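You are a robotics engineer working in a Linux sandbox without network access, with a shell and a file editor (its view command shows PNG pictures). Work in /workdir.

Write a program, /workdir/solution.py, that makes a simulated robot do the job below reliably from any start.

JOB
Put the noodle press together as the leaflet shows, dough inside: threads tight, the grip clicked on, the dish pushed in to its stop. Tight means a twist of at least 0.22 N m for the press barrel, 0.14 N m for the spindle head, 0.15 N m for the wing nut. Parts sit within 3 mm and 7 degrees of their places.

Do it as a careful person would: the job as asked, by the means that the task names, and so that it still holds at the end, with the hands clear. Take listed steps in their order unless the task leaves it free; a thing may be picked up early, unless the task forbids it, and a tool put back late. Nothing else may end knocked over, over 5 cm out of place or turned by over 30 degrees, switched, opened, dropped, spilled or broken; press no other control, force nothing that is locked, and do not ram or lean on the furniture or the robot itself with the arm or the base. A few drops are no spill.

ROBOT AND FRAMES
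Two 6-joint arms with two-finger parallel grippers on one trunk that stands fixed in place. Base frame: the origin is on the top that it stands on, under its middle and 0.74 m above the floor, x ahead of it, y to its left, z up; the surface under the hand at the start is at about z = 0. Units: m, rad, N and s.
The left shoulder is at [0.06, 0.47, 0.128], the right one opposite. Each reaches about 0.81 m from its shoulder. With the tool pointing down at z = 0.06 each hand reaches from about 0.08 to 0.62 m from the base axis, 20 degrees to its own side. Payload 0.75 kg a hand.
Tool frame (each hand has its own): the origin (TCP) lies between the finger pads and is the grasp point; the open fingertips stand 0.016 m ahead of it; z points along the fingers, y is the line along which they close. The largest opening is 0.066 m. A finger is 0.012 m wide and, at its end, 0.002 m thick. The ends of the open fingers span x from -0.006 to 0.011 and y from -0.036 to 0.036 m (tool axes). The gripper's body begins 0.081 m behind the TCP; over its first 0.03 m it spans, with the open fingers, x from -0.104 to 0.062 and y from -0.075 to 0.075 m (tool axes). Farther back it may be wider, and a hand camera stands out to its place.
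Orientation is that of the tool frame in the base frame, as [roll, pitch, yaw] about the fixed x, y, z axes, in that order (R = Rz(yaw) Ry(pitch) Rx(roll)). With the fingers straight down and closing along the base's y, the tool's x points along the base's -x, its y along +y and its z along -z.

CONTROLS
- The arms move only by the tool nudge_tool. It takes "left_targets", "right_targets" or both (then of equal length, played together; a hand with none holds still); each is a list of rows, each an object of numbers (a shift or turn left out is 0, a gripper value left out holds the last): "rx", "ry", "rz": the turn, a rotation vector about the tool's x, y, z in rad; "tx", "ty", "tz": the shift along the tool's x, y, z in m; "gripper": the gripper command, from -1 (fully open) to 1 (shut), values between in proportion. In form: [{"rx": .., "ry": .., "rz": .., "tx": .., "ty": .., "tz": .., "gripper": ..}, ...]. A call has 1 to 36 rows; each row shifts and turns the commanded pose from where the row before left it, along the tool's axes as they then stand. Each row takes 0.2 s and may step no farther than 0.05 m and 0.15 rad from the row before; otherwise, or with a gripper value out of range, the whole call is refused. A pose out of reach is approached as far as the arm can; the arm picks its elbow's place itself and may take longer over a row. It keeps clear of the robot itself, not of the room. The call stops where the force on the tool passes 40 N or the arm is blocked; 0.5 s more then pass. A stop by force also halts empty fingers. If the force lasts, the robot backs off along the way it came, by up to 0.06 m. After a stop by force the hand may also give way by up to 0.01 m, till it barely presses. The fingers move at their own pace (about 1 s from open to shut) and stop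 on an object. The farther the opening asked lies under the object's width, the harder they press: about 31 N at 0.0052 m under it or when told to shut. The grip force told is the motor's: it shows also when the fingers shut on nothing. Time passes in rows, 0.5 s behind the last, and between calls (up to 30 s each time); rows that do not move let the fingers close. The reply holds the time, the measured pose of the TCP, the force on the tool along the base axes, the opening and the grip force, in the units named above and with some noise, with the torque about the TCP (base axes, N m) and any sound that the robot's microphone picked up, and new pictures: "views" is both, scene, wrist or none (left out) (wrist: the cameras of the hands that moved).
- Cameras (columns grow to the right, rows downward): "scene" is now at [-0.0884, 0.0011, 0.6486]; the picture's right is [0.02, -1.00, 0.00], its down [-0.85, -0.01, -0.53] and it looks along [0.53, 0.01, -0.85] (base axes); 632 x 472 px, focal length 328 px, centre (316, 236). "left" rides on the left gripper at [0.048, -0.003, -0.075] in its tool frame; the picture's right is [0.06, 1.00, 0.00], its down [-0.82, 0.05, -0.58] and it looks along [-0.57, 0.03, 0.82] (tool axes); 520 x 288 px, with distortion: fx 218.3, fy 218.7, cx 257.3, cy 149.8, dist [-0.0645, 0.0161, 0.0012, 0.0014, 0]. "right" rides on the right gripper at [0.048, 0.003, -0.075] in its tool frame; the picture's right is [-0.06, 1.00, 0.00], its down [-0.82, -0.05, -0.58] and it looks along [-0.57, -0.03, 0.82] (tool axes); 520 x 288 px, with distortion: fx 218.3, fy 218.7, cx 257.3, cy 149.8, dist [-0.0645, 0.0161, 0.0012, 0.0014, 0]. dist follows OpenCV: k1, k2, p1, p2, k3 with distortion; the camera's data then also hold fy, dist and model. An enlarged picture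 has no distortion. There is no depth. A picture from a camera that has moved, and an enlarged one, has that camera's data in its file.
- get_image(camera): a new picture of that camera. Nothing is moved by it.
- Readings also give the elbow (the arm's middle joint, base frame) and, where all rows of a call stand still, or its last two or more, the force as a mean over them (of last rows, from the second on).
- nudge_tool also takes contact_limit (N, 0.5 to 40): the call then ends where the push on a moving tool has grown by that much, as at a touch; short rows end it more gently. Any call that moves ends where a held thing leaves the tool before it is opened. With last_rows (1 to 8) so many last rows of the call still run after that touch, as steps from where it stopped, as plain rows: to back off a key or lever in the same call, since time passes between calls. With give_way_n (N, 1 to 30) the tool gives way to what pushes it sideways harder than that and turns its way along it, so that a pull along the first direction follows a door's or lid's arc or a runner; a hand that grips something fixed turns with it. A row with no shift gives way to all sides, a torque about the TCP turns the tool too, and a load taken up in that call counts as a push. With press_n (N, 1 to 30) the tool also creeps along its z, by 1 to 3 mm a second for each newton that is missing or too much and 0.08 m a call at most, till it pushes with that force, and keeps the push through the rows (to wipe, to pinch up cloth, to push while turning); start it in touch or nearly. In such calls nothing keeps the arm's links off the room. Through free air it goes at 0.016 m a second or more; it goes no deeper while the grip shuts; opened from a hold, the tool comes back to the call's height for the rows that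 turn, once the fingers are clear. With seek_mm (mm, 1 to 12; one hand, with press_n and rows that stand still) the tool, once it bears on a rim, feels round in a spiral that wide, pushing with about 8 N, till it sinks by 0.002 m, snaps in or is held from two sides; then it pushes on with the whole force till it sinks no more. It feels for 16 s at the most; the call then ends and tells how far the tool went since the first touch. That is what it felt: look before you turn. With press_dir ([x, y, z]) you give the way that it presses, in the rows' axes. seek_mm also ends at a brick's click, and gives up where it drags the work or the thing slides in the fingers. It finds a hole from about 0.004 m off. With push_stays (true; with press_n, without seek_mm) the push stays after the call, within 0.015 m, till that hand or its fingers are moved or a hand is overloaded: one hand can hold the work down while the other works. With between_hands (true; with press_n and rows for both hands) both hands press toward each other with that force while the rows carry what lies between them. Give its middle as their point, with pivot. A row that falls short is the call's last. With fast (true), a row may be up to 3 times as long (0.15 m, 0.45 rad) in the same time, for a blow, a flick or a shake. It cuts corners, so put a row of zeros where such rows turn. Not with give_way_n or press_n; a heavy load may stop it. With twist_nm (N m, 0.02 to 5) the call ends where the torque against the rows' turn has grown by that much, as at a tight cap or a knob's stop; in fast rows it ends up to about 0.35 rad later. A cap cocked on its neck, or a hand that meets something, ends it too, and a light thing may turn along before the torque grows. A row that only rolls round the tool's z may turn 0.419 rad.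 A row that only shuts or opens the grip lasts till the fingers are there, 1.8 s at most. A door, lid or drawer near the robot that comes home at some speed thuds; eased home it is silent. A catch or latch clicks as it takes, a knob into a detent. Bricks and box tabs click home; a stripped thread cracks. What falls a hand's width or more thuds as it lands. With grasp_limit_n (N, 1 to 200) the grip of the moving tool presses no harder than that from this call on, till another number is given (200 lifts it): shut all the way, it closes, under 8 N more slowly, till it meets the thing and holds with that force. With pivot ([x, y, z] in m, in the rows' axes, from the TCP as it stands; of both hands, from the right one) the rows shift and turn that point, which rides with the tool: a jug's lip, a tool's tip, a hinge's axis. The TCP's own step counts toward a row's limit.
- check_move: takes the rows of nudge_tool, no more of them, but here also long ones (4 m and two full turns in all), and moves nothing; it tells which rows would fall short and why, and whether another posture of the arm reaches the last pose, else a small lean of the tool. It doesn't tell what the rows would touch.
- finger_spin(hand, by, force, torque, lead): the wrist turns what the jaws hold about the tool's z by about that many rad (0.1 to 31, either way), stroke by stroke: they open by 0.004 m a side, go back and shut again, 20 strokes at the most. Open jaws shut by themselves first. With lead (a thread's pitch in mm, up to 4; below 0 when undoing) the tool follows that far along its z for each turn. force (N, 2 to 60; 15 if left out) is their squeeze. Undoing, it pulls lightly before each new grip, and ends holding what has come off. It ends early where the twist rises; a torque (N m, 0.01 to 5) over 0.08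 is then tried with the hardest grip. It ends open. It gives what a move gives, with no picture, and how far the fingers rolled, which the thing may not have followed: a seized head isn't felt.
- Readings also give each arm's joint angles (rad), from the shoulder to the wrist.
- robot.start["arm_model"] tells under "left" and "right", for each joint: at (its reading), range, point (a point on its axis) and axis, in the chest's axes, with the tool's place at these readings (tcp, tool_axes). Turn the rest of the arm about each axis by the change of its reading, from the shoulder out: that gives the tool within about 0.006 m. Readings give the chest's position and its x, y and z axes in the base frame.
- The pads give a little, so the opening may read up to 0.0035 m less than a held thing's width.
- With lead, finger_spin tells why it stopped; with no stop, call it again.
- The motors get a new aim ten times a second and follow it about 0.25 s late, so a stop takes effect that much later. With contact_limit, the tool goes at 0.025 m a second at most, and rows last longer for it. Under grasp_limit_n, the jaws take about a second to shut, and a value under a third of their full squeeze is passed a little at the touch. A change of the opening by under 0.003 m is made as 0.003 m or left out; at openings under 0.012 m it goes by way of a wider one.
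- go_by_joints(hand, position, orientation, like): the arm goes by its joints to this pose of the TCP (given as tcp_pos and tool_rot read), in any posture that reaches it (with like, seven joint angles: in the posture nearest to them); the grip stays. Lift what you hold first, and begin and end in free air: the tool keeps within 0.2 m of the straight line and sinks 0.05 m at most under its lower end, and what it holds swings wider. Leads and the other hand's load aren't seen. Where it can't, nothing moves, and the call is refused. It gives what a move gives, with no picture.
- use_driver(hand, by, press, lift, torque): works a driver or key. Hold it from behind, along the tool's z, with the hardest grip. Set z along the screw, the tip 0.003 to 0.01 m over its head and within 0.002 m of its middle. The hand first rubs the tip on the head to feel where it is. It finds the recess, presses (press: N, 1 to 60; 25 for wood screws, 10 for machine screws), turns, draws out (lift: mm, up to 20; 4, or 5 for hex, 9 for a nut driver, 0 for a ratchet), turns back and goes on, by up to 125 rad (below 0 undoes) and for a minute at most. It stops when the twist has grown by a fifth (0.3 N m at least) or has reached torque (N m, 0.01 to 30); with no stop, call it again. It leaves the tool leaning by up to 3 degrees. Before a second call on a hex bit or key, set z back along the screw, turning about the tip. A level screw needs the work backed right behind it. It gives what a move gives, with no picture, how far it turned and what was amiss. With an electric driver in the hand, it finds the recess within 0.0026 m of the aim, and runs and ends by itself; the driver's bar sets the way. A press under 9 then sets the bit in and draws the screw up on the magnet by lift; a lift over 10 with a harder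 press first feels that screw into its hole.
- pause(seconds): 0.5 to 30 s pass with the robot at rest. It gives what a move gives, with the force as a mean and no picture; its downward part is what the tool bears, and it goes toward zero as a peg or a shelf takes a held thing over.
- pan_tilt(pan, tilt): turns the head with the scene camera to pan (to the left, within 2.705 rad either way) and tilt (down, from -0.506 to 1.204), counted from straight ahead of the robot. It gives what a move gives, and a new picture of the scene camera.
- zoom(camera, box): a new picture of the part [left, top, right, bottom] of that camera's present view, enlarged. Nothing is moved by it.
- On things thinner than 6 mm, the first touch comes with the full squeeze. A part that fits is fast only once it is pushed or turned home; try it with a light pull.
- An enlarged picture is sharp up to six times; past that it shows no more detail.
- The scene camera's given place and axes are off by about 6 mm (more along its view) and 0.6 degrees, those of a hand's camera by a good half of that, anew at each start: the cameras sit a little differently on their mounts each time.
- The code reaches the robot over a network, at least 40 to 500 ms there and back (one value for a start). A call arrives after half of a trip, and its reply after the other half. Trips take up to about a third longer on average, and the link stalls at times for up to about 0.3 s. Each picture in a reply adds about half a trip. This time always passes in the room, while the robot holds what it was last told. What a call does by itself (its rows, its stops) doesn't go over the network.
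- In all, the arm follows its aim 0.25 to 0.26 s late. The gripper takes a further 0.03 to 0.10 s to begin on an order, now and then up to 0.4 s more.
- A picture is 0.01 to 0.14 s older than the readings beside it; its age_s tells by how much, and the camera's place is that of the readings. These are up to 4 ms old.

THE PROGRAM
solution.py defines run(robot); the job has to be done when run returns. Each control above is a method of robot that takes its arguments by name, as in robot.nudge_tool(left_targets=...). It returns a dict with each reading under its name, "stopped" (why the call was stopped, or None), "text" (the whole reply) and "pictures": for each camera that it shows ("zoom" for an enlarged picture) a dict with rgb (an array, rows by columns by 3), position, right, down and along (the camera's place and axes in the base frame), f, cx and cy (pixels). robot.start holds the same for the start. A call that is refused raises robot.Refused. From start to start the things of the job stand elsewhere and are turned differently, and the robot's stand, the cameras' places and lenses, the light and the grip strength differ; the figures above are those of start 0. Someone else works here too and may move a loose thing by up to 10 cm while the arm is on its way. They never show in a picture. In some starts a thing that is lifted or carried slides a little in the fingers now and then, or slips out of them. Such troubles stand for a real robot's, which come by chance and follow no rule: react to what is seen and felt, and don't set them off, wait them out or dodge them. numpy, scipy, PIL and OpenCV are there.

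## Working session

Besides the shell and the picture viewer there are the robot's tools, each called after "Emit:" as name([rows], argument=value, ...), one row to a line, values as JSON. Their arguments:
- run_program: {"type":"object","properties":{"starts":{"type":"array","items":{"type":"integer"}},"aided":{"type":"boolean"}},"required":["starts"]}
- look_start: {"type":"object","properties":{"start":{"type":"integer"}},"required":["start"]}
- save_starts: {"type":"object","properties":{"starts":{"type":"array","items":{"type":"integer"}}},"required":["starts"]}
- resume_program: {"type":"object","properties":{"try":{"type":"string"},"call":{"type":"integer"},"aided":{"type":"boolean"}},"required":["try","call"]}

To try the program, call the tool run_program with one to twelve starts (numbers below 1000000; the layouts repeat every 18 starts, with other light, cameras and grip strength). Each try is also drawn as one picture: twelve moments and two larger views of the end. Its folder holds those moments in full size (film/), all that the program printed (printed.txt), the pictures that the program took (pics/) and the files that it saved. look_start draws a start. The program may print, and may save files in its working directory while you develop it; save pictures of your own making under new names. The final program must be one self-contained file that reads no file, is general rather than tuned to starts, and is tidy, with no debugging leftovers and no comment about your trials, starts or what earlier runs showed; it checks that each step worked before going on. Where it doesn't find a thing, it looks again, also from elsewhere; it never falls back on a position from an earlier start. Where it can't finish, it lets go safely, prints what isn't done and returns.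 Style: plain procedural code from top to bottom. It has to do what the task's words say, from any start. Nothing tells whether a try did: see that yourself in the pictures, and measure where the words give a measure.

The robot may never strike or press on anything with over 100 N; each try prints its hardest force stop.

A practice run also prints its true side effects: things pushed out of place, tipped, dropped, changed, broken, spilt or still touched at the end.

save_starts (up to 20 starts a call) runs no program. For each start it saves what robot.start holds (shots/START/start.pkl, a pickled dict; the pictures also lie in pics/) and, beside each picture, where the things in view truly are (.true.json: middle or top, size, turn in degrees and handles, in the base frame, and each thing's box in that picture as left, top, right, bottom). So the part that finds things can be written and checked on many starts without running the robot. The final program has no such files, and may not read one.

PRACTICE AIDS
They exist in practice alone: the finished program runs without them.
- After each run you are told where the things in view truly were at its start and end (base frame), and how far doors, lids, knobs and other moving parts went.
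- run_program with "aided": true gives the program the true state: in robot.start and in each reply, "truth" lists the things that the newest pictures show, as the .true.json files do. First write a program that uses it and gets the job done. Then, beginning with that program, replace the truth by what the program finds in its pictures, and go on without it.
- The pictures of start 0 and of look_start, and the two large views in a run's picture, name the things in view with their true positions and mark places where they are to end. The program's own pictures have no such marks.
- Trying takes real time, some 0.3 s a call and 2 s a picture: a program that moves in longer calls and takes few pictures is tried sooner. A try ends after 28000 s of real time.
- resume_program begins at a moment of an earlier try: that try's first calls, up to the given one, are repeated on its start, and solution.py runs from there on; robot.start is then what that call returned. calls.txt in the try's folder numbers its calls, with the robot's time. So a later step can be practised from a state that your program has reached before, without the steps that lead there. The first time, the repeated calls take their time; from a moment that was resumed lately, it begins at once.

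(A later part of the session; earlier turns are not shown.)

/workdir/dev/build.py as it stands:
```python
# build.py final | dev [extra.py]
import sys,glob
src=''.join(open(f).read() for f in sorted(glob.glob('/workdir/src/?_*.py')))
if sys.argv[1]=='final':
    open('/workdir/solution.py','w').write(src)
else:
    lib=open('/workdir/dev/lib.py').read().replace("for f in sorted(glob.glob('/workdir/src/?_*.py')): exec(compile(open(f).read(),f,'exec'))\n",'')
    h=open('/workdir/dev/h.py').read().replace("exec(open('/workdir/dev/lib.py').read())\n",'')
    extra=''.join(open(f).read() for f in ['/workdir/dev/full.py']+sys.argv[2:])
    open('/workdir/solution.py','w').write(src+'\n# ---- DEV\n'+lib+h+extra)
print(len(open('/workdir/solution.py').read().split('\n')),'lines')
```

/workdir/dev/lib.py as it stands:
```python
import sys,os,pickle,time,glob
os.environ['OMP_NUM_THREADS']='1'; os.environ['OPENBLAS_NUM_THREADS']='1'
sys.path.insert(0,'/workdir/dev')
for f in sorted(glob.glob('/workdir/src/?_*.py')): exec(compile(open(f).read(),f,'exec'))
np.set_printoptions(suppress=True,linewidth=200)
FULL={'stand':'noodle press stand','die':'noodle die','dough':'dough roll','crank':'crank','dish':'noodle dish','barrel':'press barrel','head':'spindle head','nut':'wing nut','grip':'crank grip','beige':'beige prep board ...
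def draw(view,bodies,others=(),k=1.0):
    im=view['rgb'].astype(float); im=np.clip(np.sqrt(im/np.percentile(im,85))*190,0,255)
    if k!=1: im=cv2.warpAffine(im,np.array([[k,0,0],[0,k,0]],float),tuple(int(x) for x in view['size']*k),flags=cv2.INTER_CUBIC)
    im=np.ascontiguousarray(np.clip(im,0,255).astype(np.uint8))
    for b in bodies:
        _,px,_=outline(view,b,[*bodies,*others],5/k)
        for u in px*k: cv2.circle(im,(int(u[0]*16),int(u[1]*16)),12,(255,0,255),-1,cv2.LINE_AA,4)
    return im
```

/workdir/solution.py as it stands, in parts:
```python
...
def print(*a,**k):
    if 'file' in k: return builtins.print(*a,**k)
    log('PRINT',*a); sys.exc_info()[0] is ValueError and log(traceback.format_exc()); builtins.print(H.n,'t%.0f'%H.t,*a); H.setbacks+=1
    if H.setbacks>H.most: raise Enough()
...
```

```bash
cd /workdir; awk '$1>=536 && $1<=566' runs/045_start50/log.txt | grep -v finger | sed -e 's/nudge //' -e 's/ cam .*//' | cut -c1-150; echo; awk '$1>=712 && $1<=738' runs/045_start57/log.txt | grep -v finger | sed -e 's/nudge //' -e 's/ cam .*//' | cut -c1-150 | head -40
```

```text
536 t950     see right dish 0.71/0.0
536 t950     see right stand 0.62/0.1 blue 0.51/0.2
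537 t952   R 5  [222.7 -9.7 32.5] z[15.1 -10.9]v yaw172 F [1.7 8.8 -2.4] Mz-0.19 w2.2/33 
538 t954   R 5  [233.7 -11.2 30.7] z[15.1 -10.8]v yaw172 F [-3.5 -12.2 0.9] Mz-0.18 w2.2/33 
539 t956   R 5  [245.4 -13.4 30.8] z[15.0 -10.9]v yaw173 F [-4.3 -12.9 0.4] Mz-0.13 w2.2/33 
540 t957   R 5  [256.7 -15.6 31.1] z[15.0 -11.0]v yaw173 F [-4.2 -11.7 1.4] Mz-0.20 w2.2/33 
541 t959   R 5  [269.4 -17.6 31.0] z[14.9 -11.0]v yaw172 F [-5.3 -12.2 0.5] Mz-0.18 w2.2/33 
542 t960   R 5  [280.3 -19.4 31.1] z[14.9 -10.9]v yaw173 F [-6.5 -11.7 0.6] Mz-0.15 w2.2/33 
543 t962   R 4  [280.9 -19.6 31.0] z[15.1 -10.7]v yaw172 F [3.4 13.8 -3.6] Mz0.08 w2.2/32 
544 t963   R 4  [283.3 -20.8 31.1] z[15.1 -11.0]v yaw172 F [-3.0 -6.9 1.0] Mz0.04 w2.2/33 
545 t963     see right dish 0.72/0.0
545 t963     see right stand 0.50/2.2
546 t965   R 4  [285.9 -20.8 30.9] z[15.2 -11.0]v yaw172 F [-5.2 -12.4 1.0] Mz-0.12 w2.2/33 
547 t966   R 4  [286.2 -20.6 30.9] z[15.2 -10.9]v yaw172 F [-0.4 3.2 4.1] Mz-0.17 w2.2/33 
548 t968   R 4  [288.5 -22.4 30.9] z[15.2 -11.0]v yaw172 F [4.4 14.8 -4.4] Mz0.01 w2.2/33 
549 t969   R 4  [288.7 -22.7 31.0] z[15.1 -11.1]v yaw172 F [-3.9 -13.2 0.8] Mz0.09 w2.2/33 
550 t970   R 4  [289.2 -20.3 31.0] z[15.3 -11.0]v yaw172 F [0.4 -1.2 1.3] Mz0.02 w2.2/33 
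551 t972   R 4  [289.0 -20.7 31.0] z[15.2 -10.6]v yaw172 F [3.1 15.8 -3.5] Mz-0.10 w2.2/32 
552 t973   R 4  [289.3 -20.4 30.9] z[15.2 -10.5]v yaw172 F [-3.1 -5.9 1.3] Mz0.05 w2.2/33 
553 t975   R 4  [289.2 -21.3 31.0] z[15.2 -10.7]v yaw172 F [-2.9 -5.3 0.6] Mz0.06 w2.2/33 
554 t976   R 4  [289.2 -21.9 31.1] z[15.2 -10.9]v yaw172 F [-3.0 -3.3 0.2] Mz0.09 w2.2/33 
555 t978   R 4  [289.2 -21.9 31.0] z[15.2 -10.8]v yaw172 F [-1.0 1.5 1.1] Mz-0.05 w2.2/32 
556 t979   R 4  [289.4 -22.0 31.0] z[15.2 -10.9]v yaw172 F [-1.7 -1.8 1.2] Mz0.18 w2.2/33 
557 t980   R 4  [289.2 -24.1 31.7] z[15.0 -11.6]v yaw172 F [-5.0 -9.8 0.6] Mz-0.07 w2.2/33 
558 t981   R 3  [289.2 -24.0 31.7] z[15.0 -11.6]v yaw172 F [-5.4 -8.7 0.7] Mz-0.05 w2.2/33 
559 t982   R 1 {'grasp_limit_n': 200} [293.8 -24.9 31.7] z[15.2 -11.5]v yaw172 F [-4.6 -10.4 1.0] Mz-0.09 w20.3/0 
560 t984   R 7  [288.3 -20.9 65.0] z[15.1 -11.4]v yaw172 F [1.3 0.3 -5.4] Mz-0.03 w20.3/0 
561 t984     see right stand 0.69/0.7 blue 0.46/1.1 dish 0.81/0.1 barrel 0.51/0.6
562 t993   R 36  [215.5 -514.7 217.6] z[-37.7 -3.8]v yaw169 F [0.4 -0.5 3.2] Mz-0.05 w20.3/0 
563 t996   R 12  [249.3 -501.8 279.1] z[0.5 1.4]v yaw-180 F [0.4 1.5 -5.1] Mz0.09 w20.3/0 
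564 t996     see scene stand 0.69/0.1 beige 0.67/0.2 dish 0.87/0.5 head 0.80/0.1 barrel 0.72/0.1 crank 0.96/0.1
564 t996   MISFIT dish [2.3 0.0 0.2] False
564 t996 PRINT the dish: the dish does not seem to sit in its place
566 t996     see scene stand 0.73/0.0 beige 0.77/0.1 dish 0.89/0.0
566 t996     see scene stand 0.68/0.0 blue 0.71/0.1 dish 0.89/0.0 head 0.75/0.0 barrel 0.73/0.0 crank 0.78/0.0 grip 0.81/0.0 nut 0.74/0.0
566 t996   DO review_mounted  dish

712 t1338   R 4  [122.0 -90.9 33.3] z[10.3 13.9]v yaw-159 F [-1.5 -8.5 0.1] Mz0.07 w2.2/31 
713 t1338     see right dish 0.71/0.1
713 t1338     see right stand 0.61/0.3
714 t1340   R 5  [134.3 -83.8 31.9] z[10.3 14.3]v yaw-160 F [-1.6 -6.7 1.2] Mz-0.16 w2.2/31 
715 t1341   R 5  [145.7 -80.5 31.4] z[10.2 13.9]v yaw-159 F [-1.7 -9.9 -1.4] Mz-0.07 w2.2/31 
716 t1343   R 5  [156.0 -74.7 31.0] z[10.1 13.9]v yaw-159 F [-2.3 -7.8 0.0] Mz-0.06 w2.2/31 
717 t1345   R 5  [166.8 -70.2 32.1] z[10.0 14.0]v yaw-159 F [-1.8 -9.0 -1.1] Mz-0.04 w2.2/31 
718 t1346   R 5  [178.0 -65.2 31.1] z[9.9 14.0]v yaw-159 F [-3.2 -7.7 -0.4] Mz-0.07 w2.2/31 
719 t1348   R 5  [188.8 -61.0 31.4] z[9.7 14.0]v yaw-159 F [-4.4 -9.5 -0.3] Mz-0.05 w2.2/31 
720 t1349   R 4  [189.6 -60.4 31.2] z[9.9 14.0]v yaw-160 F [-3.2 -7.8 -0.8] Mz-0.07 w2.2/32 
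721 t1350   R 4  [190.9 -60.9 31.1] z[10.4 14.1]v yaw-159 F [2.5 8.8 -5.4] Mz-0.15 w2.2/31 
722 t1350     see right dish 0.76/0.1
722 t1350     see right stand 0.46/2.4 beige 0.47/1.9
723 t1352   R 4  [194.2 -58.6 31.0] z[10.6 14.1]v yaw-159 F [-4.6 -9.3 -1.3] Mz-0.06 w2.2/31 
724 t1354   R 3  [195.9 -57.1 31.1] z[10.4 14.1]v yaw-159 F [-6.4 -10.6 1.5] Mz-0.12 w2.2/31 
725 t1355   R 4  [195.7 -56.9 31.0] z[10.0 14.1]v yaw-159 F [-1.7 -5.5 1.1] Mz0.06 w2.2/31 
726 t1356   R 4  [195.9 -57.2 31.0] z[10.1 14.0]v yaw-159 F [-1.7 1.6 2.9] Mz-0.02 w2.2/31 
727 t1357   R 3  [196.0 -57.3 31.0] z[10.4 13.9]v yaw-159 F [-1.2 -0.6 2.6] Mz-0.08 w2.2/31 
728 t1359   R 4  [196.2 -57.4 31.1] z[10.5 13.8]v yaw-159 F [-3.0 0.3 4.5] Mz0.03 w2.2/31 
729 t1360   R 3  [195.9 -56.8 31.1] z[10.4 14.2]v yaw-159 F [-5.3 3.0 6.1] Mz-0.15 w2.2/31 
730 t1361   R 4  [195.9 -56.7 31.0] z[10.5 14.2]v yaw-159 F [-3.6 2.8 4.0] Mz0.02 w2.2/31 
731 t1362   R 3  [195.9 -56.7 31.0] z[10.4 14.3]v yaw-159 F [-5.3 1.0 4.6] Mz-0.10 w2.2/31 
732 t1364   R 1 {'grasp_limit_n': 200} [205.9 -59.6 31.1] z[10.8 14.1]v yaw-160 F [0.1 0.5 2.4] Mz-0.21 w20.3/0 
733 t1366   R 8  [206.9 -69.5 65.6] z[11.2 14.2]v yaw-161 F [1.0 0.1 -6.2] Mz-0.03 w20.3/0 
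734 t1366     see right stand 0.68/0.9 beige 0.62/0.8 dish 0.72/1.1 barrel 0.79/0.8
735 t1372   R 28  [249.1 -500.8 275.3] z[0.1 2.1]v yaw180 F [5.8 0.0 5.0] Mz-0.11 w20.3/0 
736 t1372     see scene stand 0.62/0.5 beige 0.56/0.6 dish 0.87/0.8 head 0.84/0.5 barrel 0.69/0.5 grip 0.80/0.5 crank 0.81/0.4
736 t1372   MISFIT dish [1.9 0.1 0.1] True
736 t1372 STEP the last look
738 t1372     see scene stand 0.68/0.0 beige 0.73/0.3 dish 0.87/0.0 head 0.80/0.0 barrel 0.71/0.0 grip 0.76/0.0 nut 0.86/0.0 crank 0.87/0.0
738 t1372     see scene stand 0.68/0.0 blue 0.75/0.2 dish 0.85/0.0 head 0.82/0.0 barrel 0.74/0.0 nut 0.87/0.0 crank 0.86/0.0
738 t1372 PRINT The noodle press is put together.
738 t1372     stand  [234.5 -3.3 0.0] z[-0.1 -0.1]^ yaw-157
738 t1372     beige  [353.2 214.9 -0.6] z[0.0 0.1]^ yaw-5
738 t1372     blue  [323.5 -352.5 0.1] z[0.1 0.1]^ yaw3
738 t1372     leaflet  [496.1 -67.5 0.0] z[0.0 0.0]^ yaw-0
738 t1372     dish stand [211.5 -10.9 8.6] z[0.0 -0.1]^ yaw-157
738 t1372     head barrel [234.5 -3.2 104.3] z[0.0 0.1]^ yaw133
738 t1372     dough barrel [234.6 -3.3 62.4] z[-0.0 -0.0]^ yaw-142
738 t1372     barrel stand [234.3 -3.3 45.4] z[0.2 0.0]^ yaw-142
```

```bash
cd /workdir; (python dev/dry.py "range(0,9)" > /tmp/d0.txt 2>&1 &) ; timeout 570 python dev/dry.py "range(9,18)" > /tmp/d1.txt 2>&1; sleep 5; cat /tmp/d0.txt /tmp/d1.txt | sed -E 's/die:.*\] crank/... crank/' | cut -c1-220
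```

```text
0 stand:R+15(0.3)>(275,-37 +0 gap58) ... crank:R+0(0.1) nut:R+70(1.8) [R 0.34] grip:R+110(2.1) dish:R-15(1.6) | 48s ['the die 29s', 'the crank 6s']
1 grip:R-90(0.1)>(30,-24 LYING) stand:R+15(0.3)>(260,-25 +0 gap21) ... crank:L-15(0.3) nut:R-90(2.9) [R 0.30] grip:R-55(0.9) dish:R-15(1.5) | 44s ['the die 26s']
2 stand:L-15(0.3)>(290,38 +0 gap28) ... crank:L+0(0.4) nut:R+90(1.2) [L 0.07] grip:L+70(1.2) dish:R-15(1.2) | 39s ['the die 13s', 'the crank 10s']
3 stand:R+0(0.0)>(245,-25 +0 gap20) ... crank:R+0(0.2)>(54,-53) crank:R+0(0.1) nut:R+90(1.1) [R 0.35] grip:R-70(1.0) dish:R+30(2.0) | 51s ['the die 31s']
4 stand:R+0(0.0)>(260,-62 +0 gap16) ... crank:R+30(0.9) nut:R-70(2.9) [R 0.42] grip:R-70(1.4) dish:R-15(1.4) | 37s ['the die 18s', 'the crank 7s']
5 stand:R-15(0.3)>(230,-12 +0 gap17) ... crank:R+110(0.2)>(58,-47 LYING) crank:R-55(1.4)>(55,-47) crank:R+0(0.2) nut:R-70(2.7) [R 0.30] grip:R-50(0.8) dish:R+30(1.5) | 29s ['the die 12s']
6 stand:L+0(0.3)>(320,63 +0 gap47) ... crank:R-55(3.4)>(39,-19) crank:R-30(0.7) nut:R+90(3.5) [L 0.34] grip:R-90(3.5) dish:R-15(1.0) | 58s ['the die 39s']
7 stand:L-15(0.3)>(200,0 -20 gap27) ... crank:R+0(0.3) nut:R+90(1.2) [R 0.28] grip:R+90(1.6) dish:R-15(1.3) | 43s ['the die 27s']
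8 stand:L+0(0.1)>(200,88 +0 gap21) ... crank:R+30(1.7) nut:R-70(1.0) [L 0.50] grip:R-70(0.9) dish:R-15(1.7) | 29s ['the die 10s']
9 crank:R+0(0.8)>(34,-25) stand:R+15(0.3)>(260,-37 +0 gap72) ... crank:R+0(0.0) nut:R-90(1.3) [R 0.37] grip:R-70(0.9) dish:R+30(1.7) | 45s ['the die 24s', 'the crank 6s']
10 nut:R-90(0.1)>(39,-27 LYING) stand:L+22(0.5)>(260,-25 +0 gap15) ... crank:R+0(0.0)>(12,-22) crank:R+0(0.3) nut:R-70(1.1) [R 0.30] grip:R-70(2.5) dish:R-15(1.4) | 48s ['the die 26s', 'the crank 8s']
11 stand:L-15(0.3)>(215,50 +0 gap26) ... crank:R-15(0.5) nut:R+90(1.8) [L 0.44] grip:R+50(1.3) dish:R-15(1.5) | 35s ['the die 14s', 'the wing nut 7s']
12 crank:R+0(0.0)>(17,-20) stand:R+0(0.0)>(230,-12 +0 gap23) ... crank:R+0(0.2) nut:R-70(3.0) [L -0.04] grip:R-90(2.2) dish:R+30(2.2) | 31s ['the die 16s']
13 ... crank:R+0(0.1)>(35,-16) crank:R+30(0.7) nut:R-70(1.1) [L 0.28] grip:R-55(0.9) dish:R-15(1.6) | 47s ['the die 27s']
14 stand:R-15(0.3)>(320,-62 +0 gap23) ... crank:R+0(0.1) nut:R+90(1.1) [R 0.33] grip:R-90(1.8) dish:R-15(1.4) | 48s ['the die 25s', 'the crank 10s']
15 ... crank:R+90(0.0)>(41,-18 LYING) crank:R+45(0.3)>(40,-19) crank:R+30(1.7) nut:R-55(1.3) [L 0.32] grip:R-55(0.9) dish:R-15(1.3) | 59s ['the die 42s', 'the crank 6s']
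16 ... crank:R+0(0.2)>(13,8) crank:L-15(0.4) nut:R+90(3.0) [L 0.20] grip:L+55(0.8) dish:R-15(1.6) | 61s ['the die 46s']
17 nut:L+90(0.1)>(21,17 LYING) stand:L+0(0.0)>(215,13 +0 gap23) ... crank:R+0(0.8) nut:L+90(1.1) [R 0.11] grip:R+50(0.8) dish:R-15(1.4) | 29s ['the die 16s']
```

```bash
cd /workdir; ls runs | tail -2; grep -n "held back\|UPPER_BEND\|DISH_ENTRY, 42" src/*.py | cut -c1-140; python dev/build.py final; awk 'length>120{print "long line "FNR}' solution.py; python -m pyflakes solution.py 2>&1 | head; python - <<'EOF'
import ast,re
s=open('/workdir/solution.py').read(); t=ast.parse(s)
names=[n.name for n in t.body if isinstance(n,(ast.FunctionDef,ast.ClassDef))]
for n in t.body:
    if isinstance(n,ast.Assign):
        for x in n.targets: names+=[y.id for y in ast.walk(x) if isinstance(y,ast.Name)]
print('unused:',[n for n in names if len(re.findall(r'\b'+n+r'\b',s))<2])
print('file access:',re.findall(r'open\(|pickle|truth|import os|sleep',s))
EOF
```

```text
045_start60
046_start53
src/c_arm.py:7:UPPER_BEND = (-0.059, -0.294, 0)
src/g_move.py:67:            raise Setback(f"the {hand} hand is held back")
src/g_move.py:182:    corners, bend = carry(links[6], bulk["corners"]), carry(links[1], UPPER_BEND)
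src/i_steps.py:36:        return [lane_at(DISH_ENTRY, 42, yaw), lane_at(DISH_ENTRY, 0, yaw), lane_at(x, 0, yaw)]
2292 lines
python3.13: No module named pyflakes
unused: ['run']
file access: []
```

Emit:
run_program(starts=[58,59,61,62,63,64,66,67,69,70,71,72])

```text
start 58: the program ran to its end; ended at 1195 s after 662 calls; force stops 3, the hardest at 41 N; side effects: none; picture: runs/047_start58/film.png
truly, at the start (base frame, m): noodle press stand middle [0.304, -0.152, 0.028], turned -58.0 degrees; noodle die middle [0.099, 0.022, 0.005], turned -39.0 degrees; dough roll middle [0.122, 0.283, 0.019], turned -143.0 degrees; crank middle [0.2, -0.385, 0.033], turned 26.0 degrees; noodle dish middle [0.256, -0.528, 0.018], turned 151.0 degrees; press barrel middle [0.324, 0.222, 0.036], turned -156.0 degrees; spindle head middle [0.37, 0.142, 0.037], turned 73.0 degrees; wing nut middle [0.355, -0.288, 0.016], turned 154.0 degrees; crank grip middle [0.417, -0.457, 0.011], turned -9.0 degrees; blue prep board middle [0.278, -0.424, 0.008], turned -82.0 degrees; beige prep board middle [0.311, 0.17, 0.004], turned -92.0 degrees; noodle press leaflet middle [0.55, -0.092, 0.133], turned -89.0 degrees
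truly, at the end (base frame, m): noodle press stand middle [0.235, -0.088, 0.028], turned -58.0 degrees; crank middle [0.275, -0.093, 0.174], turned -39.0 degrees; noodle dish middle [0.233, -0.088, 0.018], turned -59.0 degrees; press barrel middle [0.254, -0.076, 0.082], turned 85.0 degrees; spindle head middle [0.254, -0.076, 0.143], turned 51.0 degrees; wing nut middle [0.254, -0.076, 0.183], turned 64.0 degrees; crank grip middle [0.298, -0.112, 0.189], turned 32.0 degrees; napkin middle [0.294, 0.453, 0.019], its own corners [[0.289, 0.467, 0.001], [0.229, 0.382, 0.001], [0.384, 0.416, 0.001], [0.348, 0.58, -0.017]], 23% lying open; blue prep board middle [0.287, -0.428, 0.008], turned -83.0 degrees; beige prep board middle [0.311, 0.17, 0.004], turned -92.0 degrees
the crank: stopped in row 7 (right hand): the held thing left the tool; the commanded pose is now the measured one
the crank: stopped in row 4 (right hand): the force on the tool passed its limit at 40 N (the readings are from after the stop); the commanded pose is now the measured one
the crank: stopped in row 4 (right hand): the force on the tool passed its limit at 41 N (the readings are from after the stop); the commanded pose is now the measured one
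the crank: stopped in row 4 (right hand): the force on the tool passed its limit at 40 N (the readings are from after the stop); the commanded pose is now the measured one
the grip: stopped in row 7 (right hand): the held thing left the tool; the commanded pose is now the measured one
The noodle press is put together.

start 59: the program ran to its end; ended at 1057 s after 700 calls; force stops 0; side effects: none; picture: runs/047_start59/film.png
truly, at the start (base frame, m): noodle press stand middle [0.427, -0.063, 0.028], turned 66.0 degrees; noodle die middle [0.61, 0.185, 0.005], turned 82.0 degrees; dough roll middle [0.276, 0.34, 0.027], turned 58.0 degrees; crank middle [0.508, -0.282, 0.01], turned -91.0 degrees; noodle dish middle [0.281, -0.381, 0.018], turned 63.0 degrees; press barrel middle [0.382, 0.164, 0.036], turned 10.0 degrees; spindle head middle [0.369, 0.248, 0.037], turned -11.0 degrees; wing nut middle [0.452, -0.431, 0.016], turned -103.0 degrees; crank grip middle [0.393, -0.212, 0.019], turned 68.0 degrees; beige prep board middle [0.349, 0.215, 0.004], turned -93.0 degrees; blue prep board middle [0.365, -0.311, 0.008], turned -90.0 degrees; noodle press leaflet middle [0.643, -0.075, 0.133], turned -90.0 degrees
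truly, at the end (base frame, m): noodle press stand middle [0.261, -0.036, 0.028], turned 61.0 degrees; noodle die middle [0.242, -0.025, 0.057], turned 17.0 degrees; dough roll middle [0.241, -0.024, 0.081], turned 159.0 degrees; crank middle [0.508, -0.282, 0.01], turned -91.0 degrees; noodle dish middle [0.281, -0.381, 0.018], turned 63.0 degrees; press barrel middle [0.242, -0.025, 0.082], turned 116.0 degrees; spindle head middle [0.369, 0.241, 0.037], turned -93.0 degrees; wing nut middle [0.452, -0.431, 0.016], turned -103.0 degrees; crank grip middle [0.393, -0.212, 0.019], turned 68.0 degrees; napkin middle [0.394, 0.503, 0.019], its own corners [[0.389, 0.517, 0.001], [0.329, 0.432, 0.001], [0.484, 0.466, 0.001], [0.448, 0.63, -0.017]], 23% lying open; blue prep board middle [0.365, -0.311, 0.008], turned -90.0 degrees; beige prep board middle [0.349, 0.215, 0.004], turned -93.0 degrees
the dough: stopped in row 4 (left hand): the held thing left the tool; the commanded pose is now the measured one
the dough: the dough is not where it was
the dough: the dough is not where it was
the dough: the dough is not where it was
the dough: the dough is not where it was
the dough: the dough is not where it was
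the dough: the dough is not to be seen
the dough: the dough is not where it was
the dough: the dough is not where it was
the dough: the dough is not where it was
Not done: the dough, the head, the crank, the wing nut, the grip, the dish, the last look

start 61: the program ran to its end; ended at 1181 s after 575 calls; force stops 0; side effects: none; picture: runs/047_start61/film.png
truly, at the start (base frame, m): noodle press stand middle [0.422, 0.043, 0.028], turned 112.0 degrees; noodle die middle [0.408, 0.181, 0.013], turned 78.0 degrees; dough roll middle [0.178, 0.179, 0.019], turned 123.0 degrees; crank middle [0.37, -0.448, 0.017], turned 137.0 degrees; noodle dish middle [0.481, -0.361, 0.018], turned -164.0 degrees; press barrel middle [0.374, 0.324, 0.036], turned -93.0 degrees; spindle head middle [0.455, 0.255, 0.049], turned 88.0 degrees; wing nut middle [0.339, -0.086, 0.009], turned -23.0 degrees; crank grip middle [0.498, -0.15, 0.019], turned -125.0 degrees; blue prep board middle [0.403, -0.273, 0.008], turned -89.0 degrees; noodle press leaflet middle [0.642, 0.012, 0.133], turned -90.0 degrees; beige prep board middle [0.407, 0.302, 0.004], turned -92.0 degrees
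truly, at the end (base frame, m): noodle press stand middle [0.211, -0.002, 0.028], turned 87.0 degrees; noodle die middle [0.189, -0.001, 0.057], turned -63.0 degrees; crank middle [0.173, -0.024, 0.174], turned -125.0 degrees; noodle dish middle [0.214, -0.001, 0.018], turned -93.0 degrees; press barrel middle [0.189, -0.001, 0.082], turned -28.0 degrees; spindle head middle [0.189, -0.001, 0.143], turned -34.0 degrees; wing nut middle [0.189, -0.001, 0.183], turned 176.0 degrees; crank grip middle [0.156, -0.047, 0.189], turned -20.0 degrees; napkin middle [0.393, 0.603, 0.019], its own corners [[0.388, 0.617, 0.001], [0.329, 0.532, 0.001], [0.484, 0.566, 0.001], [0.448, 0.73, -0.017]], 23% lying open; beige prep board middle [0.407, 0.302, 0.004], turned -92.0 degrees; blue prep board middle [0.403, -0.273, 0.008], turned -89.0 degrees
The noodle press is put together.

start 62: the program ran to its end; ended at 1250 s after 590 calls; force stops 0; side effects: none; picture: runs/047_start62/film.png
truly, at the start (base frame, m): noodle press stand middle [0.321, 0.087, 0.028], turned -25.0 degrees; noodle die middle [0.352, 0.451, 0.013], turned 104.0 degrees; dough roll middle [0.361, 0.248, 0.027], turned -34.0 degrees; crank middle [0.128, -0.259, 0.025], turned 77.0 degrees; noodle dish middle [0.261, -0.342, 0.017], turned 151.0 degrees; press barrel middle [0.241, 0.338, 0.036], turned -146.0 degrees; spindle head middle [0.329, 0.343, 0.037], turned 78.0 degrees; wing nut middle [0.417, -0.174, 0.009], turned -104.0 degrees; crank grip middle [0.298, -0.101, 0.019], turned -157.0 degrees; noodle press leaflet middle [0.542, 0.086, 0.133], turned -87.0 degrees; blue prep board middle [0.239, -0.194, 0.008], turned -94.0 degrees; beige prep board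 middle [0.295, 0.357, 0.004], turned -89.0 degrees
truly, at the end (base frame, m): noodle press stand middle [0.224, 0.063, 0.028], turned -17.0 degrees; noodle die middle [0.231, 0.084, 0.057], turned 40.0 degrees; dough roll middle [0.23, 0.084, 0.081], turned 96.0 degrees; crank middle [0.237, 0.111, 0.174], turned 76.0 degrees; noodle dish middle [0.223, 0.062, 0.018], turned -17.0 degrees; press barrel middle [0.23, 0.084, 0.082], turned -26.0 degrees; spindle head middle [0.23, 0.084, 0.143], turned 168.0 degrees; wing nut middle [0.23, 0.084, 0.183], turned -172.0 degrees; crank grip middle [0.244, 0.139, 0.189], turned -112.0 degrees; beige prep board middle [0.295, 0.357, 0.004], turned -89.0 degrees; napkin middle [0.293, 0.653, 0.019], its own corners [[0.288, 0.667, 0.001], [0.229, 0.582, 0.001], [0.384, 0.616, 0.001], [0.348, 0.78, -0.017]], 23% lying open; blue prep board middle [0.239, -0.194, 0.008], turned -94.0 degrees
the crank: the crank is not where it was
The noodle press is put together.

start 63: the program ran to its end; ended at 1247 s after 593 calls; force stops 0; side effects: none; picture: runs/047_start63/film.png
truly, at the start (base frame, m): noodle press stand middle [0.348, -0.025, 0.028], turned -90.0 degrees; noodle die middle [0.321, 0.083, 0.005], turned -90.0 degrees; dough roll middle [0.332, 0.363, 0.027], turned -136.0 degrees; crank middle [0.261, -0.123, 0.017], turned -172.0 degrees; noodle dish middle [0.402, -0.428, 0.018], turned -40.0 degrees; press barrel middle [0.288, 0.26, 0.046], turned 90.0 degrees; spindle head middle [0.387, 0.239, 0.037], turned 61.0 degrees; wing nut middle [0.195, -0.189, 0.009], turned 130.0 degrees; crank grip middle [0.366, -0.104, 0.011], turned -99.0 degrees; blue prep board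 middle [0.359, -0.311, 0.008], turned -89.0 degrees; beige prep board middle [0.348, 0.26, 0.004], turned -90.0 degrees; noodle press leaflet middle [0.593, -0.025, 0.133], turned -90.0 degrees
truly, at the end (base frame, m): noodle press stand middle [0.228, -0.028, 0.028], turned -91.0 degrees; noodle die middle [0.249, -0.028, 0.057], turned 168.0 degrees; dough roll middle [0.249, -0.028, 0.081], turned 44.0 degrees; crank middle [0.275, -0.041, 0.174], turned -27.0 degrees; noodle dish middle [0.226, -0.028, 0.018], turned -91.0 degrees; press barrel middle [0.25, -0.028, 0.082], turned -117.0 degrees; spindle head middle [0.25, -0.028, 0.143], turned 65.0 degrees; wing nut middle [0.25, -0.028, 0.183], turned 77.0 degrees; crank grip middle [0.301, -0.054, 0.189], turned 158.0 degrees; napkin middle [0.343, 0.553, 0.019], its own corners [[0.338, 0.567, 0.001], [0.279, 0.482, 0.001], [0.434, 0.516, 0.001], [0.398, 0.68, -0.017]], 23% lying open; blue prep board middle [0.359, -0.311, 0.008], turned -89.0 degrees; beige prep board middle [0.348, 0.26, 0.004], turned -90.0 degrees
The noodle press is put together.

start 64: the program ran to its end; ended at 1238 s after 584 calls; force stops 0; side effects: none; picture: runs/047_start64/film.png
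truly, at the start (base frame, m): noodle press stand middle [0.439, 0.031, 0.028], turned -94.0 degrees; noodle die middle [0.359, 0.196, 0.009], turned 95.0 degrees; dough roll middle [0.29, 0.462, 0.027], turned 117.0 degrees; crank middle [0.262, -0.174, 0.017], turned -119.0 degrees; noodle dish middle [0.28, -0.342, 0.018], turned -146.0 degrees; press barrel middle [0.34, 0.35, 0.046], turned 92.0 degrees; spindle head middle [0.438, 0.348, 0.037], turned -64.0 degrees; wing nut middle [0.26, -0.031, 0.009], turned 133.0 degrees; crank grip middle [0.341, -0.148, 0.019], turned 61.0 degrees; blue prep board middle [0.395, -0.259, 0.008], turned -97.0 degrees; beige prep board middle [0.4, 0.352, 0.004], turned -88.0 degrees; noodle press leaflet middle [0.643, 0.025, 0.133], turned -90.0 degrees
truly, at the end (base frame, m): noodle press stand middle [0.286, 0.055, 0.028], turned -98.0 degrees; noodle die middle [0.307, 0.052, 0.057], turned 100.0 degrees; dough roll middle [0.308, 0.052, 0.081], turned -142.0 degrees; crank middle [0.316, 0.079, 0.174], turned 72.0 degrees; noodle dish middle [0.284, 0.055, 0.018], turned 82.0 degrees; press barrel middle [0.307, 0.052, 0.082], turned 71.0 degrees; spindle head middle [0.307, 0.052, 0.143], turned 164.0 degrees; wing nut middle [0.307, 0.052, 0.183], turned 36.0 degrees; crank grip middle [0.324, 0.106, 0.189], turned -77.0 degrees; napkin middle [0.393, 0.603, 0.019], its own corners [[0.388, 0.617, 0.001], [0.329, 0.532, 0.001], [0.484, 0.566, 0.001], [0.448, 0.73, -0.017]], 23% lying open; beige prep board middle [0.4, 0.352, 0.004], turned -88.0 degrees; blue prep board middle [0.395, -0.259, 0.008], turned -97.0 degrees
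The noodle press is put together.

start 66: the program ran to its end; ended at 1476 s after 928 calls; force stops 0; side effects: none; picture: runs/047_start66/film.png
truly, at the start (base frame, m): noodle press stand middle [0.436, -0.124, 0.028], turned 82.0 degrees; noodle die middle [0.166, 0.34, 0.005], turned -160.0 degrees; dough roll middle [0.267, 0.147, 0.027], turned 148.0 degrees; crank middle [0.291, -0.071, 0.017], turned 110.0 degrees; noodle dish middle [0.42, -0.483, 0.018], turned 102.0 degrees; press barrel middle [0.371, 0.271, 0.036], turned 87.0 degrees; spindle head middle [0.403, 0.194, 0.049], turned 97.0 degrees; wing nut middle [0.352, -0.286, 0.016], turned 33.0 degrees; crank grip middle [0.533, -0.273, 0.011], turned -124.0 degrees; beige prep board middle [0.349, 0.233, 0.004], turned -83.0 degrees; noodle press leaflet middle [0.65, -0.052, 0.133], turned -91.0 degrees; blue prep board middle [0.381, -0.381, 0.008], turned -83.0 degrees
truly, at the end (base frame, m): noodle press stand middle [0.257, -0.024, 0.028], turned 80.0 degrees; crank middle [0.21, -0.033, 0.174], turned -154.0 degrees; noodle dish middle [0.26, -0.024, 0.018], turned 79.0 degrees; press barrel middle [0.235, -0.021, 0.082], turned 50.0 degrees; spindle head middle [0.235, -0.021, 0.143], turned -63.0 degrees; wing nut middle [0.235, -0.021, 0.183], turned -177.0 degrees; crank grip middle [0.184, -0.046, 0.189], turned 2.0 degrees; napkin middle [0.393, 0.503, 0.019], its own corners [[0.388, 0.517, 0.001], [0.329, 0.432, 0.001], [0.484, 0.466, 0.001], [0.448, 0.63, -0.017]], 23% lying open; blue prep board middle [0.385, -0.378, 0.008], turned -84.0 degrees; beige prep board middle [0.349, 0.233, 0.004], turned -83.0 degrees
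the dough: the dough has slid in the fingers
the dough: the dough does not go in
the dough: the dough does not go in
The noodle press is put together.

start 67: the program ran to its end; ended at 1245 s after 588 calls; force stops 0; side effects: none; picture: runs/047_start67/film.png
truly, at the start (base frame, m): noodle press stand middle [0.385, 0.093, 0.028], turned -97.0 degrees; noodle die middle [0.234, 0.002, 0.005], turned 30.0 degrees; dough roll middle [0.372, 0.261, 0.027], turned 125.0 degrees; crank middle [0.312, -0.124, 0.029], turned -116.0 degrees; noodle dish middle [0.417, -0.29, 0.018], turned 70.0 degrees; press barrel middle [0.291, 0.355, 0.046], turned 86.0 degrees; spindle head middle [0.415, 0.354, 0.037], turned -64.0 degrees; wing nut middle [0.19, -0.159, 0.009], turned 107.0 degrees; crank grip middle [0.192, -0.084, 0.011], turned -155.0 degrees; blue prep board middle [0.348, -0.21, 0.008], turned -90.0 degrees; beige prep board middle [0.351, 0.35, 0.004], turned -94.0 degrees; noodle press leaflet middle [0.593, 0.075, 0.133], turned -90.0 degrees
truly, at the end (base frame, m): noodle press stand middle [0.26, 0.04, 0.028], turned -96.0 degrees; noodle die middle [0.282, 0.038, 0.057], turned 149.0 degrees; dough roll middle [0.28, 0.037, 0.081], turned -138.0 degrees; crank middle [0.295, 0.061, 0.174], turned 59.0 degrees; noodle dish middle [0.258, 0.041, 0.018], turned -96.0 degrees; press barrel middle [0.281, 0.037, 0.082], turned -49.0 degrees; spindle head middle [0.281, 0.037, 0.143], turned 61.0 degrees; wing nut middle [0.281, 0.037, 0.183], turned 162.0 degrees; crank grip middle [0.31, 0.086, 0.189], turned -35.0 degrees; napkin middle [0.343, 0.653, 0.019], its own corners [[0.338, 0.667, 0.001], [0.279, 0.582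, 0.001], [0.434, 0.616, 0.001], [0.398, 0.78, -0.017]], 23% lying open; beige prep board middle [0.35, 0.35, 0.004], turned -94.0 degrees; blue prep board middle [0.348, -0.21, 0.008], turned -90.0 degrees
The noodle press is put together.

start 69: the program ran to its end; ended at 1158 s after 606 calls; force stops 0; side effects: none; picture: runs/047_start69/film.png
truly, at the start (base frame, m): noodle press stand middle [0.427, 0.025, 0.028], turned -106.0 degrees; noodle die middle [0.268, 0.042, 0.005], turned -146.0 degrees; dough roll middle [0.338, 0.196, 0.024], turned 87.0 degrees; crank middle [0.336, -0.082, 0.01], turned 4.0 degrees; noodle dish middle [0.433, -0.388, 0.018], turned 26.0 degrees; press barrel middle [0.379, 0.323, 0.036], turned -7.0 degrees; spindle head middle [0.457, 0.341, 0.037], turned 174.0 degrees; wing nut middle [0.236, -0.4, 0.009], turned -180.0 degrees; crank grip middle [0.24, -0.217, 0.011], turned -171.0 degrees; blue prep board middle [0.403, -0.261, 0.008], turned -93.0 degrees; beige prep board middle [0.401, 0.345, 0.004], turned -94.0 degrees; noodle press leaflet middle [0.645, 0.019, 0.133], turned -89.0 degrees
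truly, at the end (base frame, m): noodle press stand middle [0.287, 0.053, 0.028], turned -99.0 degrees; noodle die middle [0.308, 0.049, 0.057], turned 80.0 degrees; dough roll middle [0.308, 0.048, 0.081], turned -30.0 degrees; crank middle [0.323, 0.073, 0.174], turned 59.0 degrees; noodle dish middle [0.286, 0.053, 0.018], turned -99.0 degrees; press barrel middle [0.309, 0.049, 0.082], turned 156.0 degrees; spindle head middle [0.309, 0.049, 0.143], turned 150.0 degrees; wing nut middle [0.309, 0.049, 0.183], turned 84.0 degrees; crank grip middle [0.338, 0.098, 0.189], turned 176.0 degrees; napkin middle [0.393, 0.603, 0.019], its own corners [[0.388, 0.617, 0.001], [0.329, 0.532, 0.001], [0.484, 0.566, 0.001], [0.448, 0.73, -0.017]], 23% lying open; beige prep board middle [0.401, 0.345, 0.004], turned -94.0 degrees; blue prep board middle [0.403, -0.261, 0.008], turned -93.0 degrees
the die: stopped in row 8 (left hand): the held thing left the tool; the commanded pose is now the measured one
The noodle press is put together.

start 70: the program ran to its end; ended at 1106 s after 626 calls; force stops 0; side effects: none; picture: runs/047_start70/film.png
truly, at the start (base frame, m): noodle press stand middle [0.357, 0.08, 0.028], turned -60.0 degrees; noodle die middle [0.399, 0.434, 0.013], turned -79.0 degrees; dough roll middle [0.218, 0.412, 0.023], turned 41.0 degrees; crank middle [0.193, -0.136, 0.023], turned 144.0 degrees; noodle dish middle [0.374, -0.373, 0.018], turned 70.0 degrees; press barrel middle [0.287, 0.303, 0.036], turned -178.0 degrees; spindle head middle [0.398, 0.315, 0.049], turned 90.0 degrees; wing nut middle [0.415, -0.171, 0.016], turned -90.0 degrees; crank grip middle [0.229, 0.057, 0.011], turned -54.0 degrees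; beige prep board middle [0.348, 0.36, 0.004], turned -90.0 degrees; noodle press leaflet middle [0.592, 0.056, 0.133], turned -87.0 degrees; blue prep board middle [0.322, -0.253, 0.008], turned -90.0 degrees; napkin middle [0.343, 0.653, 0.019], its own corners [[0.338, 0.667, 0.001], [0.279, 0.582, 0.001], [0.434, 0.616, 0.001], [0.398, 0.78, -0.017]], 23% lying open
truly, at the end (base frame, m): noodle press stand middle [0.295, 0.041, 0.028], turned -60.0 degrees; noodle die middle [0.314, 0.052, 0.057], turned 148.0 degrees; crank middle [0.322, 0.079, 0.174], turned 75.0 degrees; noodle dish middle [0.293, 0.043, 0.018], turned -60.0 degrees; press barrel middle [0.315, 0.052, 0.082], turned 169.0 degrees; spindle head middle [0.315, 0.052, 0.143], turned 76.0 degrees; wing nut middle [0.315, 0.052, 0.183], turned 84.0 degrees; crank grip middle [0.329, 0.107, 0.189], turned 55.0 degrees; napkin middle [0.343, 0.653, 0.019], its own corners [[0.338, 0.667, 0.001], [0.279, 0.582, 0.001], [0.434, 0.616, 0.001], [0.398, 0.78, -0.017]], 23% lying open; beige prep board middle [0.348, 0.36, 0.004], turned -90.0 degrees; blue prep board middle [0.323, -0.251, 0.008], turned -91.0 degrees
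the dish: the dish does not seem to sit in its place
The noodle press is put together.

start 71: the program ran to its end; ended at 1274 s after 662 calls; force stops 0; side effects: none; picture: runs/047_start71/film.png
truly, at the start (base frame, m): noodle press stand middle [0.384, 0.048, 0.028], turned 88.0 degrees; noodle die middle [0.287, 0.235, 0.013], turned -23.0 degrees; dough roll middle [0.109, 0.225, 0.019], turned 5.0 degrees; crank middle [0.206, -0.205, 0.025], turned -133.0 degrees; noodle dish middle [0.228, -0.36, 0.018], turned -156.0 degrees; press barrel middle [0.335, 0.406, 0.036], turned 124.0 degrees; spindle head middle [0.407, 0.312, 0.049], turned 91.0 degrees; wing nut middle [0.219, 0.01, 0.009], turned 112.0 degrees; crank grip middle [0.364, -0.378, 0.019], turned -44.0 degrees; blue prep board middle [0.304, -0.253, 0.008], turned -110.0 degrees; noodle press leaflet middle [0.591, 0.097, 0.133], turned -89.0 degrees; beige prep board middle [0.356, 0.356, 0.004], turned -89.0 degrees
truly, at the end (base frame, m): noodle press stand middle [0.267, 0.017, 0.028], turned 101.0 degrees; noodle die middle [0.245, 0.013, 0.057], turned 168.0 degrees; crank middle [0.246, -0.015, 0.174], turned -88.0 degrees; noodle dish middle [0.268, 0.017, 0.018], turned 101.0 degrees; press barrel middle [0.245, 0.013, 0.082], turned 96.0 degrees; spindle head middle [0.245, 0.013, 0.143], turned -87.0 degrees; wing nut middle [0.245, 0.013, 0.183], turned 23.0 degrees; crank grip middle [0.247, -0.044, 0.189], turned -34.0 degrees; napkin middle [0.343, 0.653, 0.019], its own corners [[0.338, 0.667, 0.001], [0.279, 0.582, 0.001], [0.434, 0.616, 0.001], [0.398, 0.78, -0.017]], 23% lying open; beige prep board middle [0.356, 0.356, 0.004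], turned -89.0 degrees; blue prep board middle [0.314, -0.248, 0.008], turned -110.0 degrees
the die: the stand is not where it was
the dish: the right arm does not reach
the dish: the right arm does not reach
The noodle press is put together.

start 72: the program ran to its end; ended at 1166 s after 548 calls; force stops 0; side effects: none; picture: runs/047_start72/film.png
truly, at the start (base frame, m): noodle press stand middle [0.419, -0.041, 0.028], turned -96.0 degrees; noodle die middle [0.396, 0.175, 0.013], turned 13.0 degrees; dough roll middle [0.338, 0.42, 0.027], turned 34.0 degrees; crank middle [0.376, -0.182, 0.025], turned -9.0 degrees; noodle dish middle [0.542, -0.417, 0.01], turned 153.0 degrees; press barrel middle [0.342, 0.291, 0.046], turned 86.0 degrees; spindle head middle [0.434, 0.331, 0.037], turned 147.0 degrees; wing nut middle [0.574, -0.302, 0.009], turned -91.0 degrees; crank grip middle [0.23, -0.18, 0.015], turned 140.0 degrees; beige prep board middle [0.402, 0.286, 0.004], turned -94.0 degrees; blue prep board middle [0.339, -0.323, 0.008], turned -86.0 degrees; noodle press leaflet middle [0.639, -0.028, 0.133], turned -90.0 degrees
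truly, at the end (base frame, m): noodle press stand middle [0.25, -0.041, 0.028], turned -93.0 degrees; noodle die middle [0.272, -0.042, 0.057], turned -47.0 degrees; dough roll middle [0.272, -0.043, 0.081], turned -114.0 degrees; crank middle [0.252, -0.062, 0.174], turned -135.0 degrees; noodle dish middle [0.248, -0.04, 0.018], turned 87.0 degrees; press barrel middle [0.272, -0.042, 0.082], turned -39.0 degrees; spindle head middle [0.272, -0.042, 0.143], turned 46.0 degrees; wing nut middle [0.272, -0.042, 0.182], turned 132.0 degrees; crank grip middle [0.232, -0.083, 0.189], turned -108.0 degrees; napkin middle [0.393, 0.553, 0.019], its own corners [[0.388, 0.567, 0.001], [0.329, 0.482, 0.001], [0.484, 0.516, 0.001], [0.448, 0.68, -0.017]], 23% lying open; blue prep board middle [0.336, -0.319, 0.008], turned -85.0 degrees; beige prep board middle [0.402, 0.286, 0.004], turned -94.0 degrees
The noodle press is put together.
```

View /workdir/runs/047_start59/film.png

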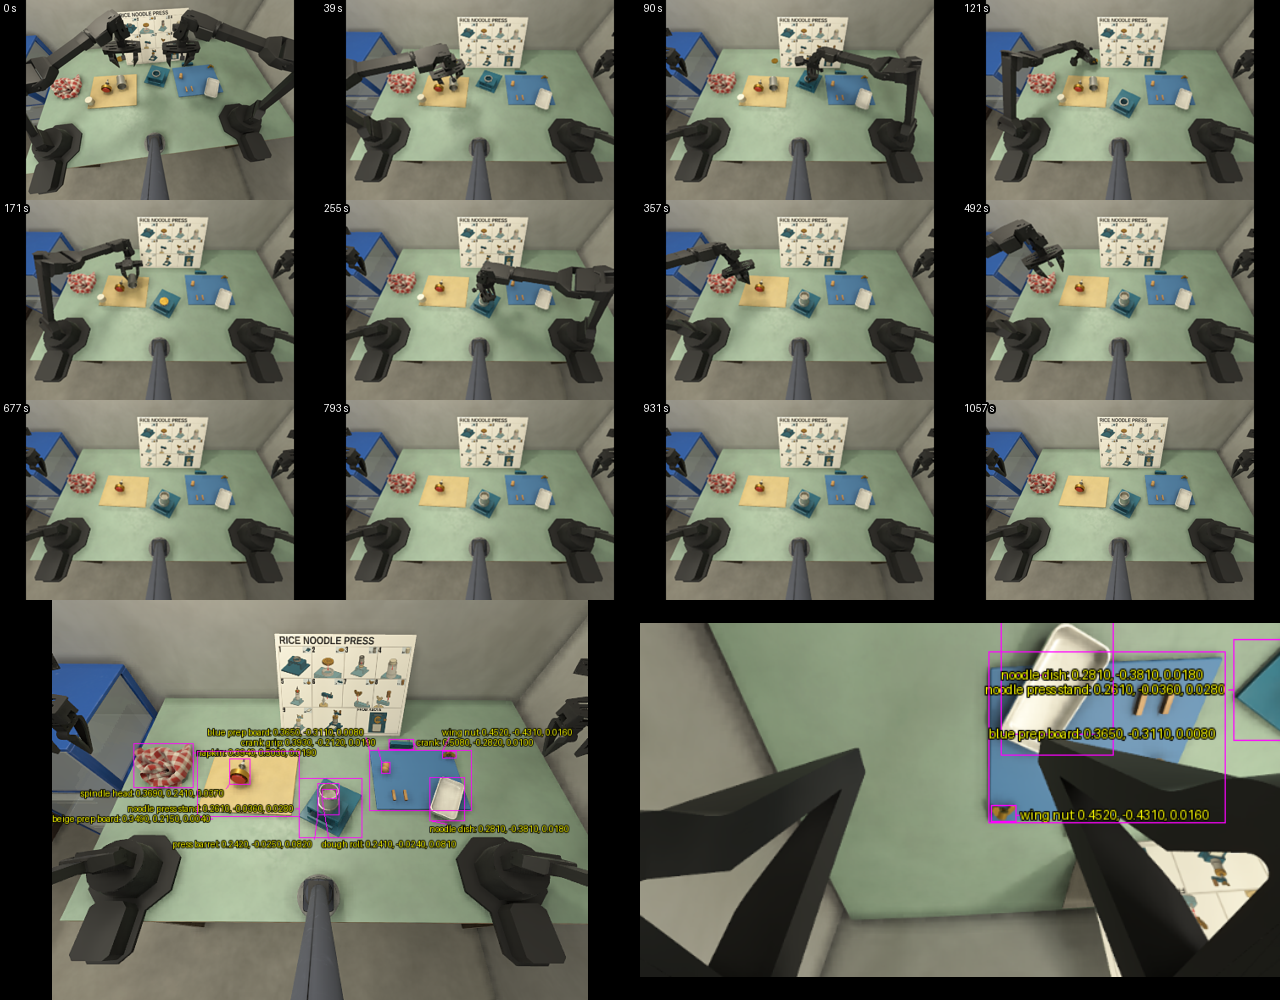

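```bash
cd /workdir; cp solution.py old/final047.py; cp -r src old/src8; ls runs/047_start58; head -3 runs/047_start58/calls.txt; cat runs/047_start58/printed.txt | cut -c1-100; ls runs/047_start58/pics | head -5; grep -n -i "stop" runs/047_start58/calls.txt | head; cat runs/047_start58/pics/$(ls runs/047_start58/pics | grep json | sed -n 50p) | head -c 700
```

```text
calls.txt
film
film.png
pics
printed.txt
solution.py
1 1.3 s pan_tilt
2 6.7 s nudge_tool
3 8.7 s nudge_tool
the crank: stopped in row 7 (right hand): the held thing left the tool; the commanded pose is now th
the crank: stopped in row 4 (right hand): the force on the tool passed its limit at 40 N (the readin
the crank: stopped in row 4 (right hand): the force on the tool passed its limit at 41 N (the readin
the crank: stopped in row 4 (right hand): the force on the tool passed its limit at 40 N (the readin
the grip: stopped in row 7 (right hand): the held thing left the tool; the commanded pose is now the
The noodle press is put together.
000_left.json
000_left.png
000_right.json
000_right.png
000_scene.json
{"position": [0.2948, 0.0083, 0.1008], "right": [0.8979, -0.4372, -0.0511], "down": [0.1611, 0.2185, 0.9624], "along": [-0.4096, -0.8724, 0.2667], "f": 217.1, "cx": 259.7, "cy": 160.5, "age_s": 0.027}
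```

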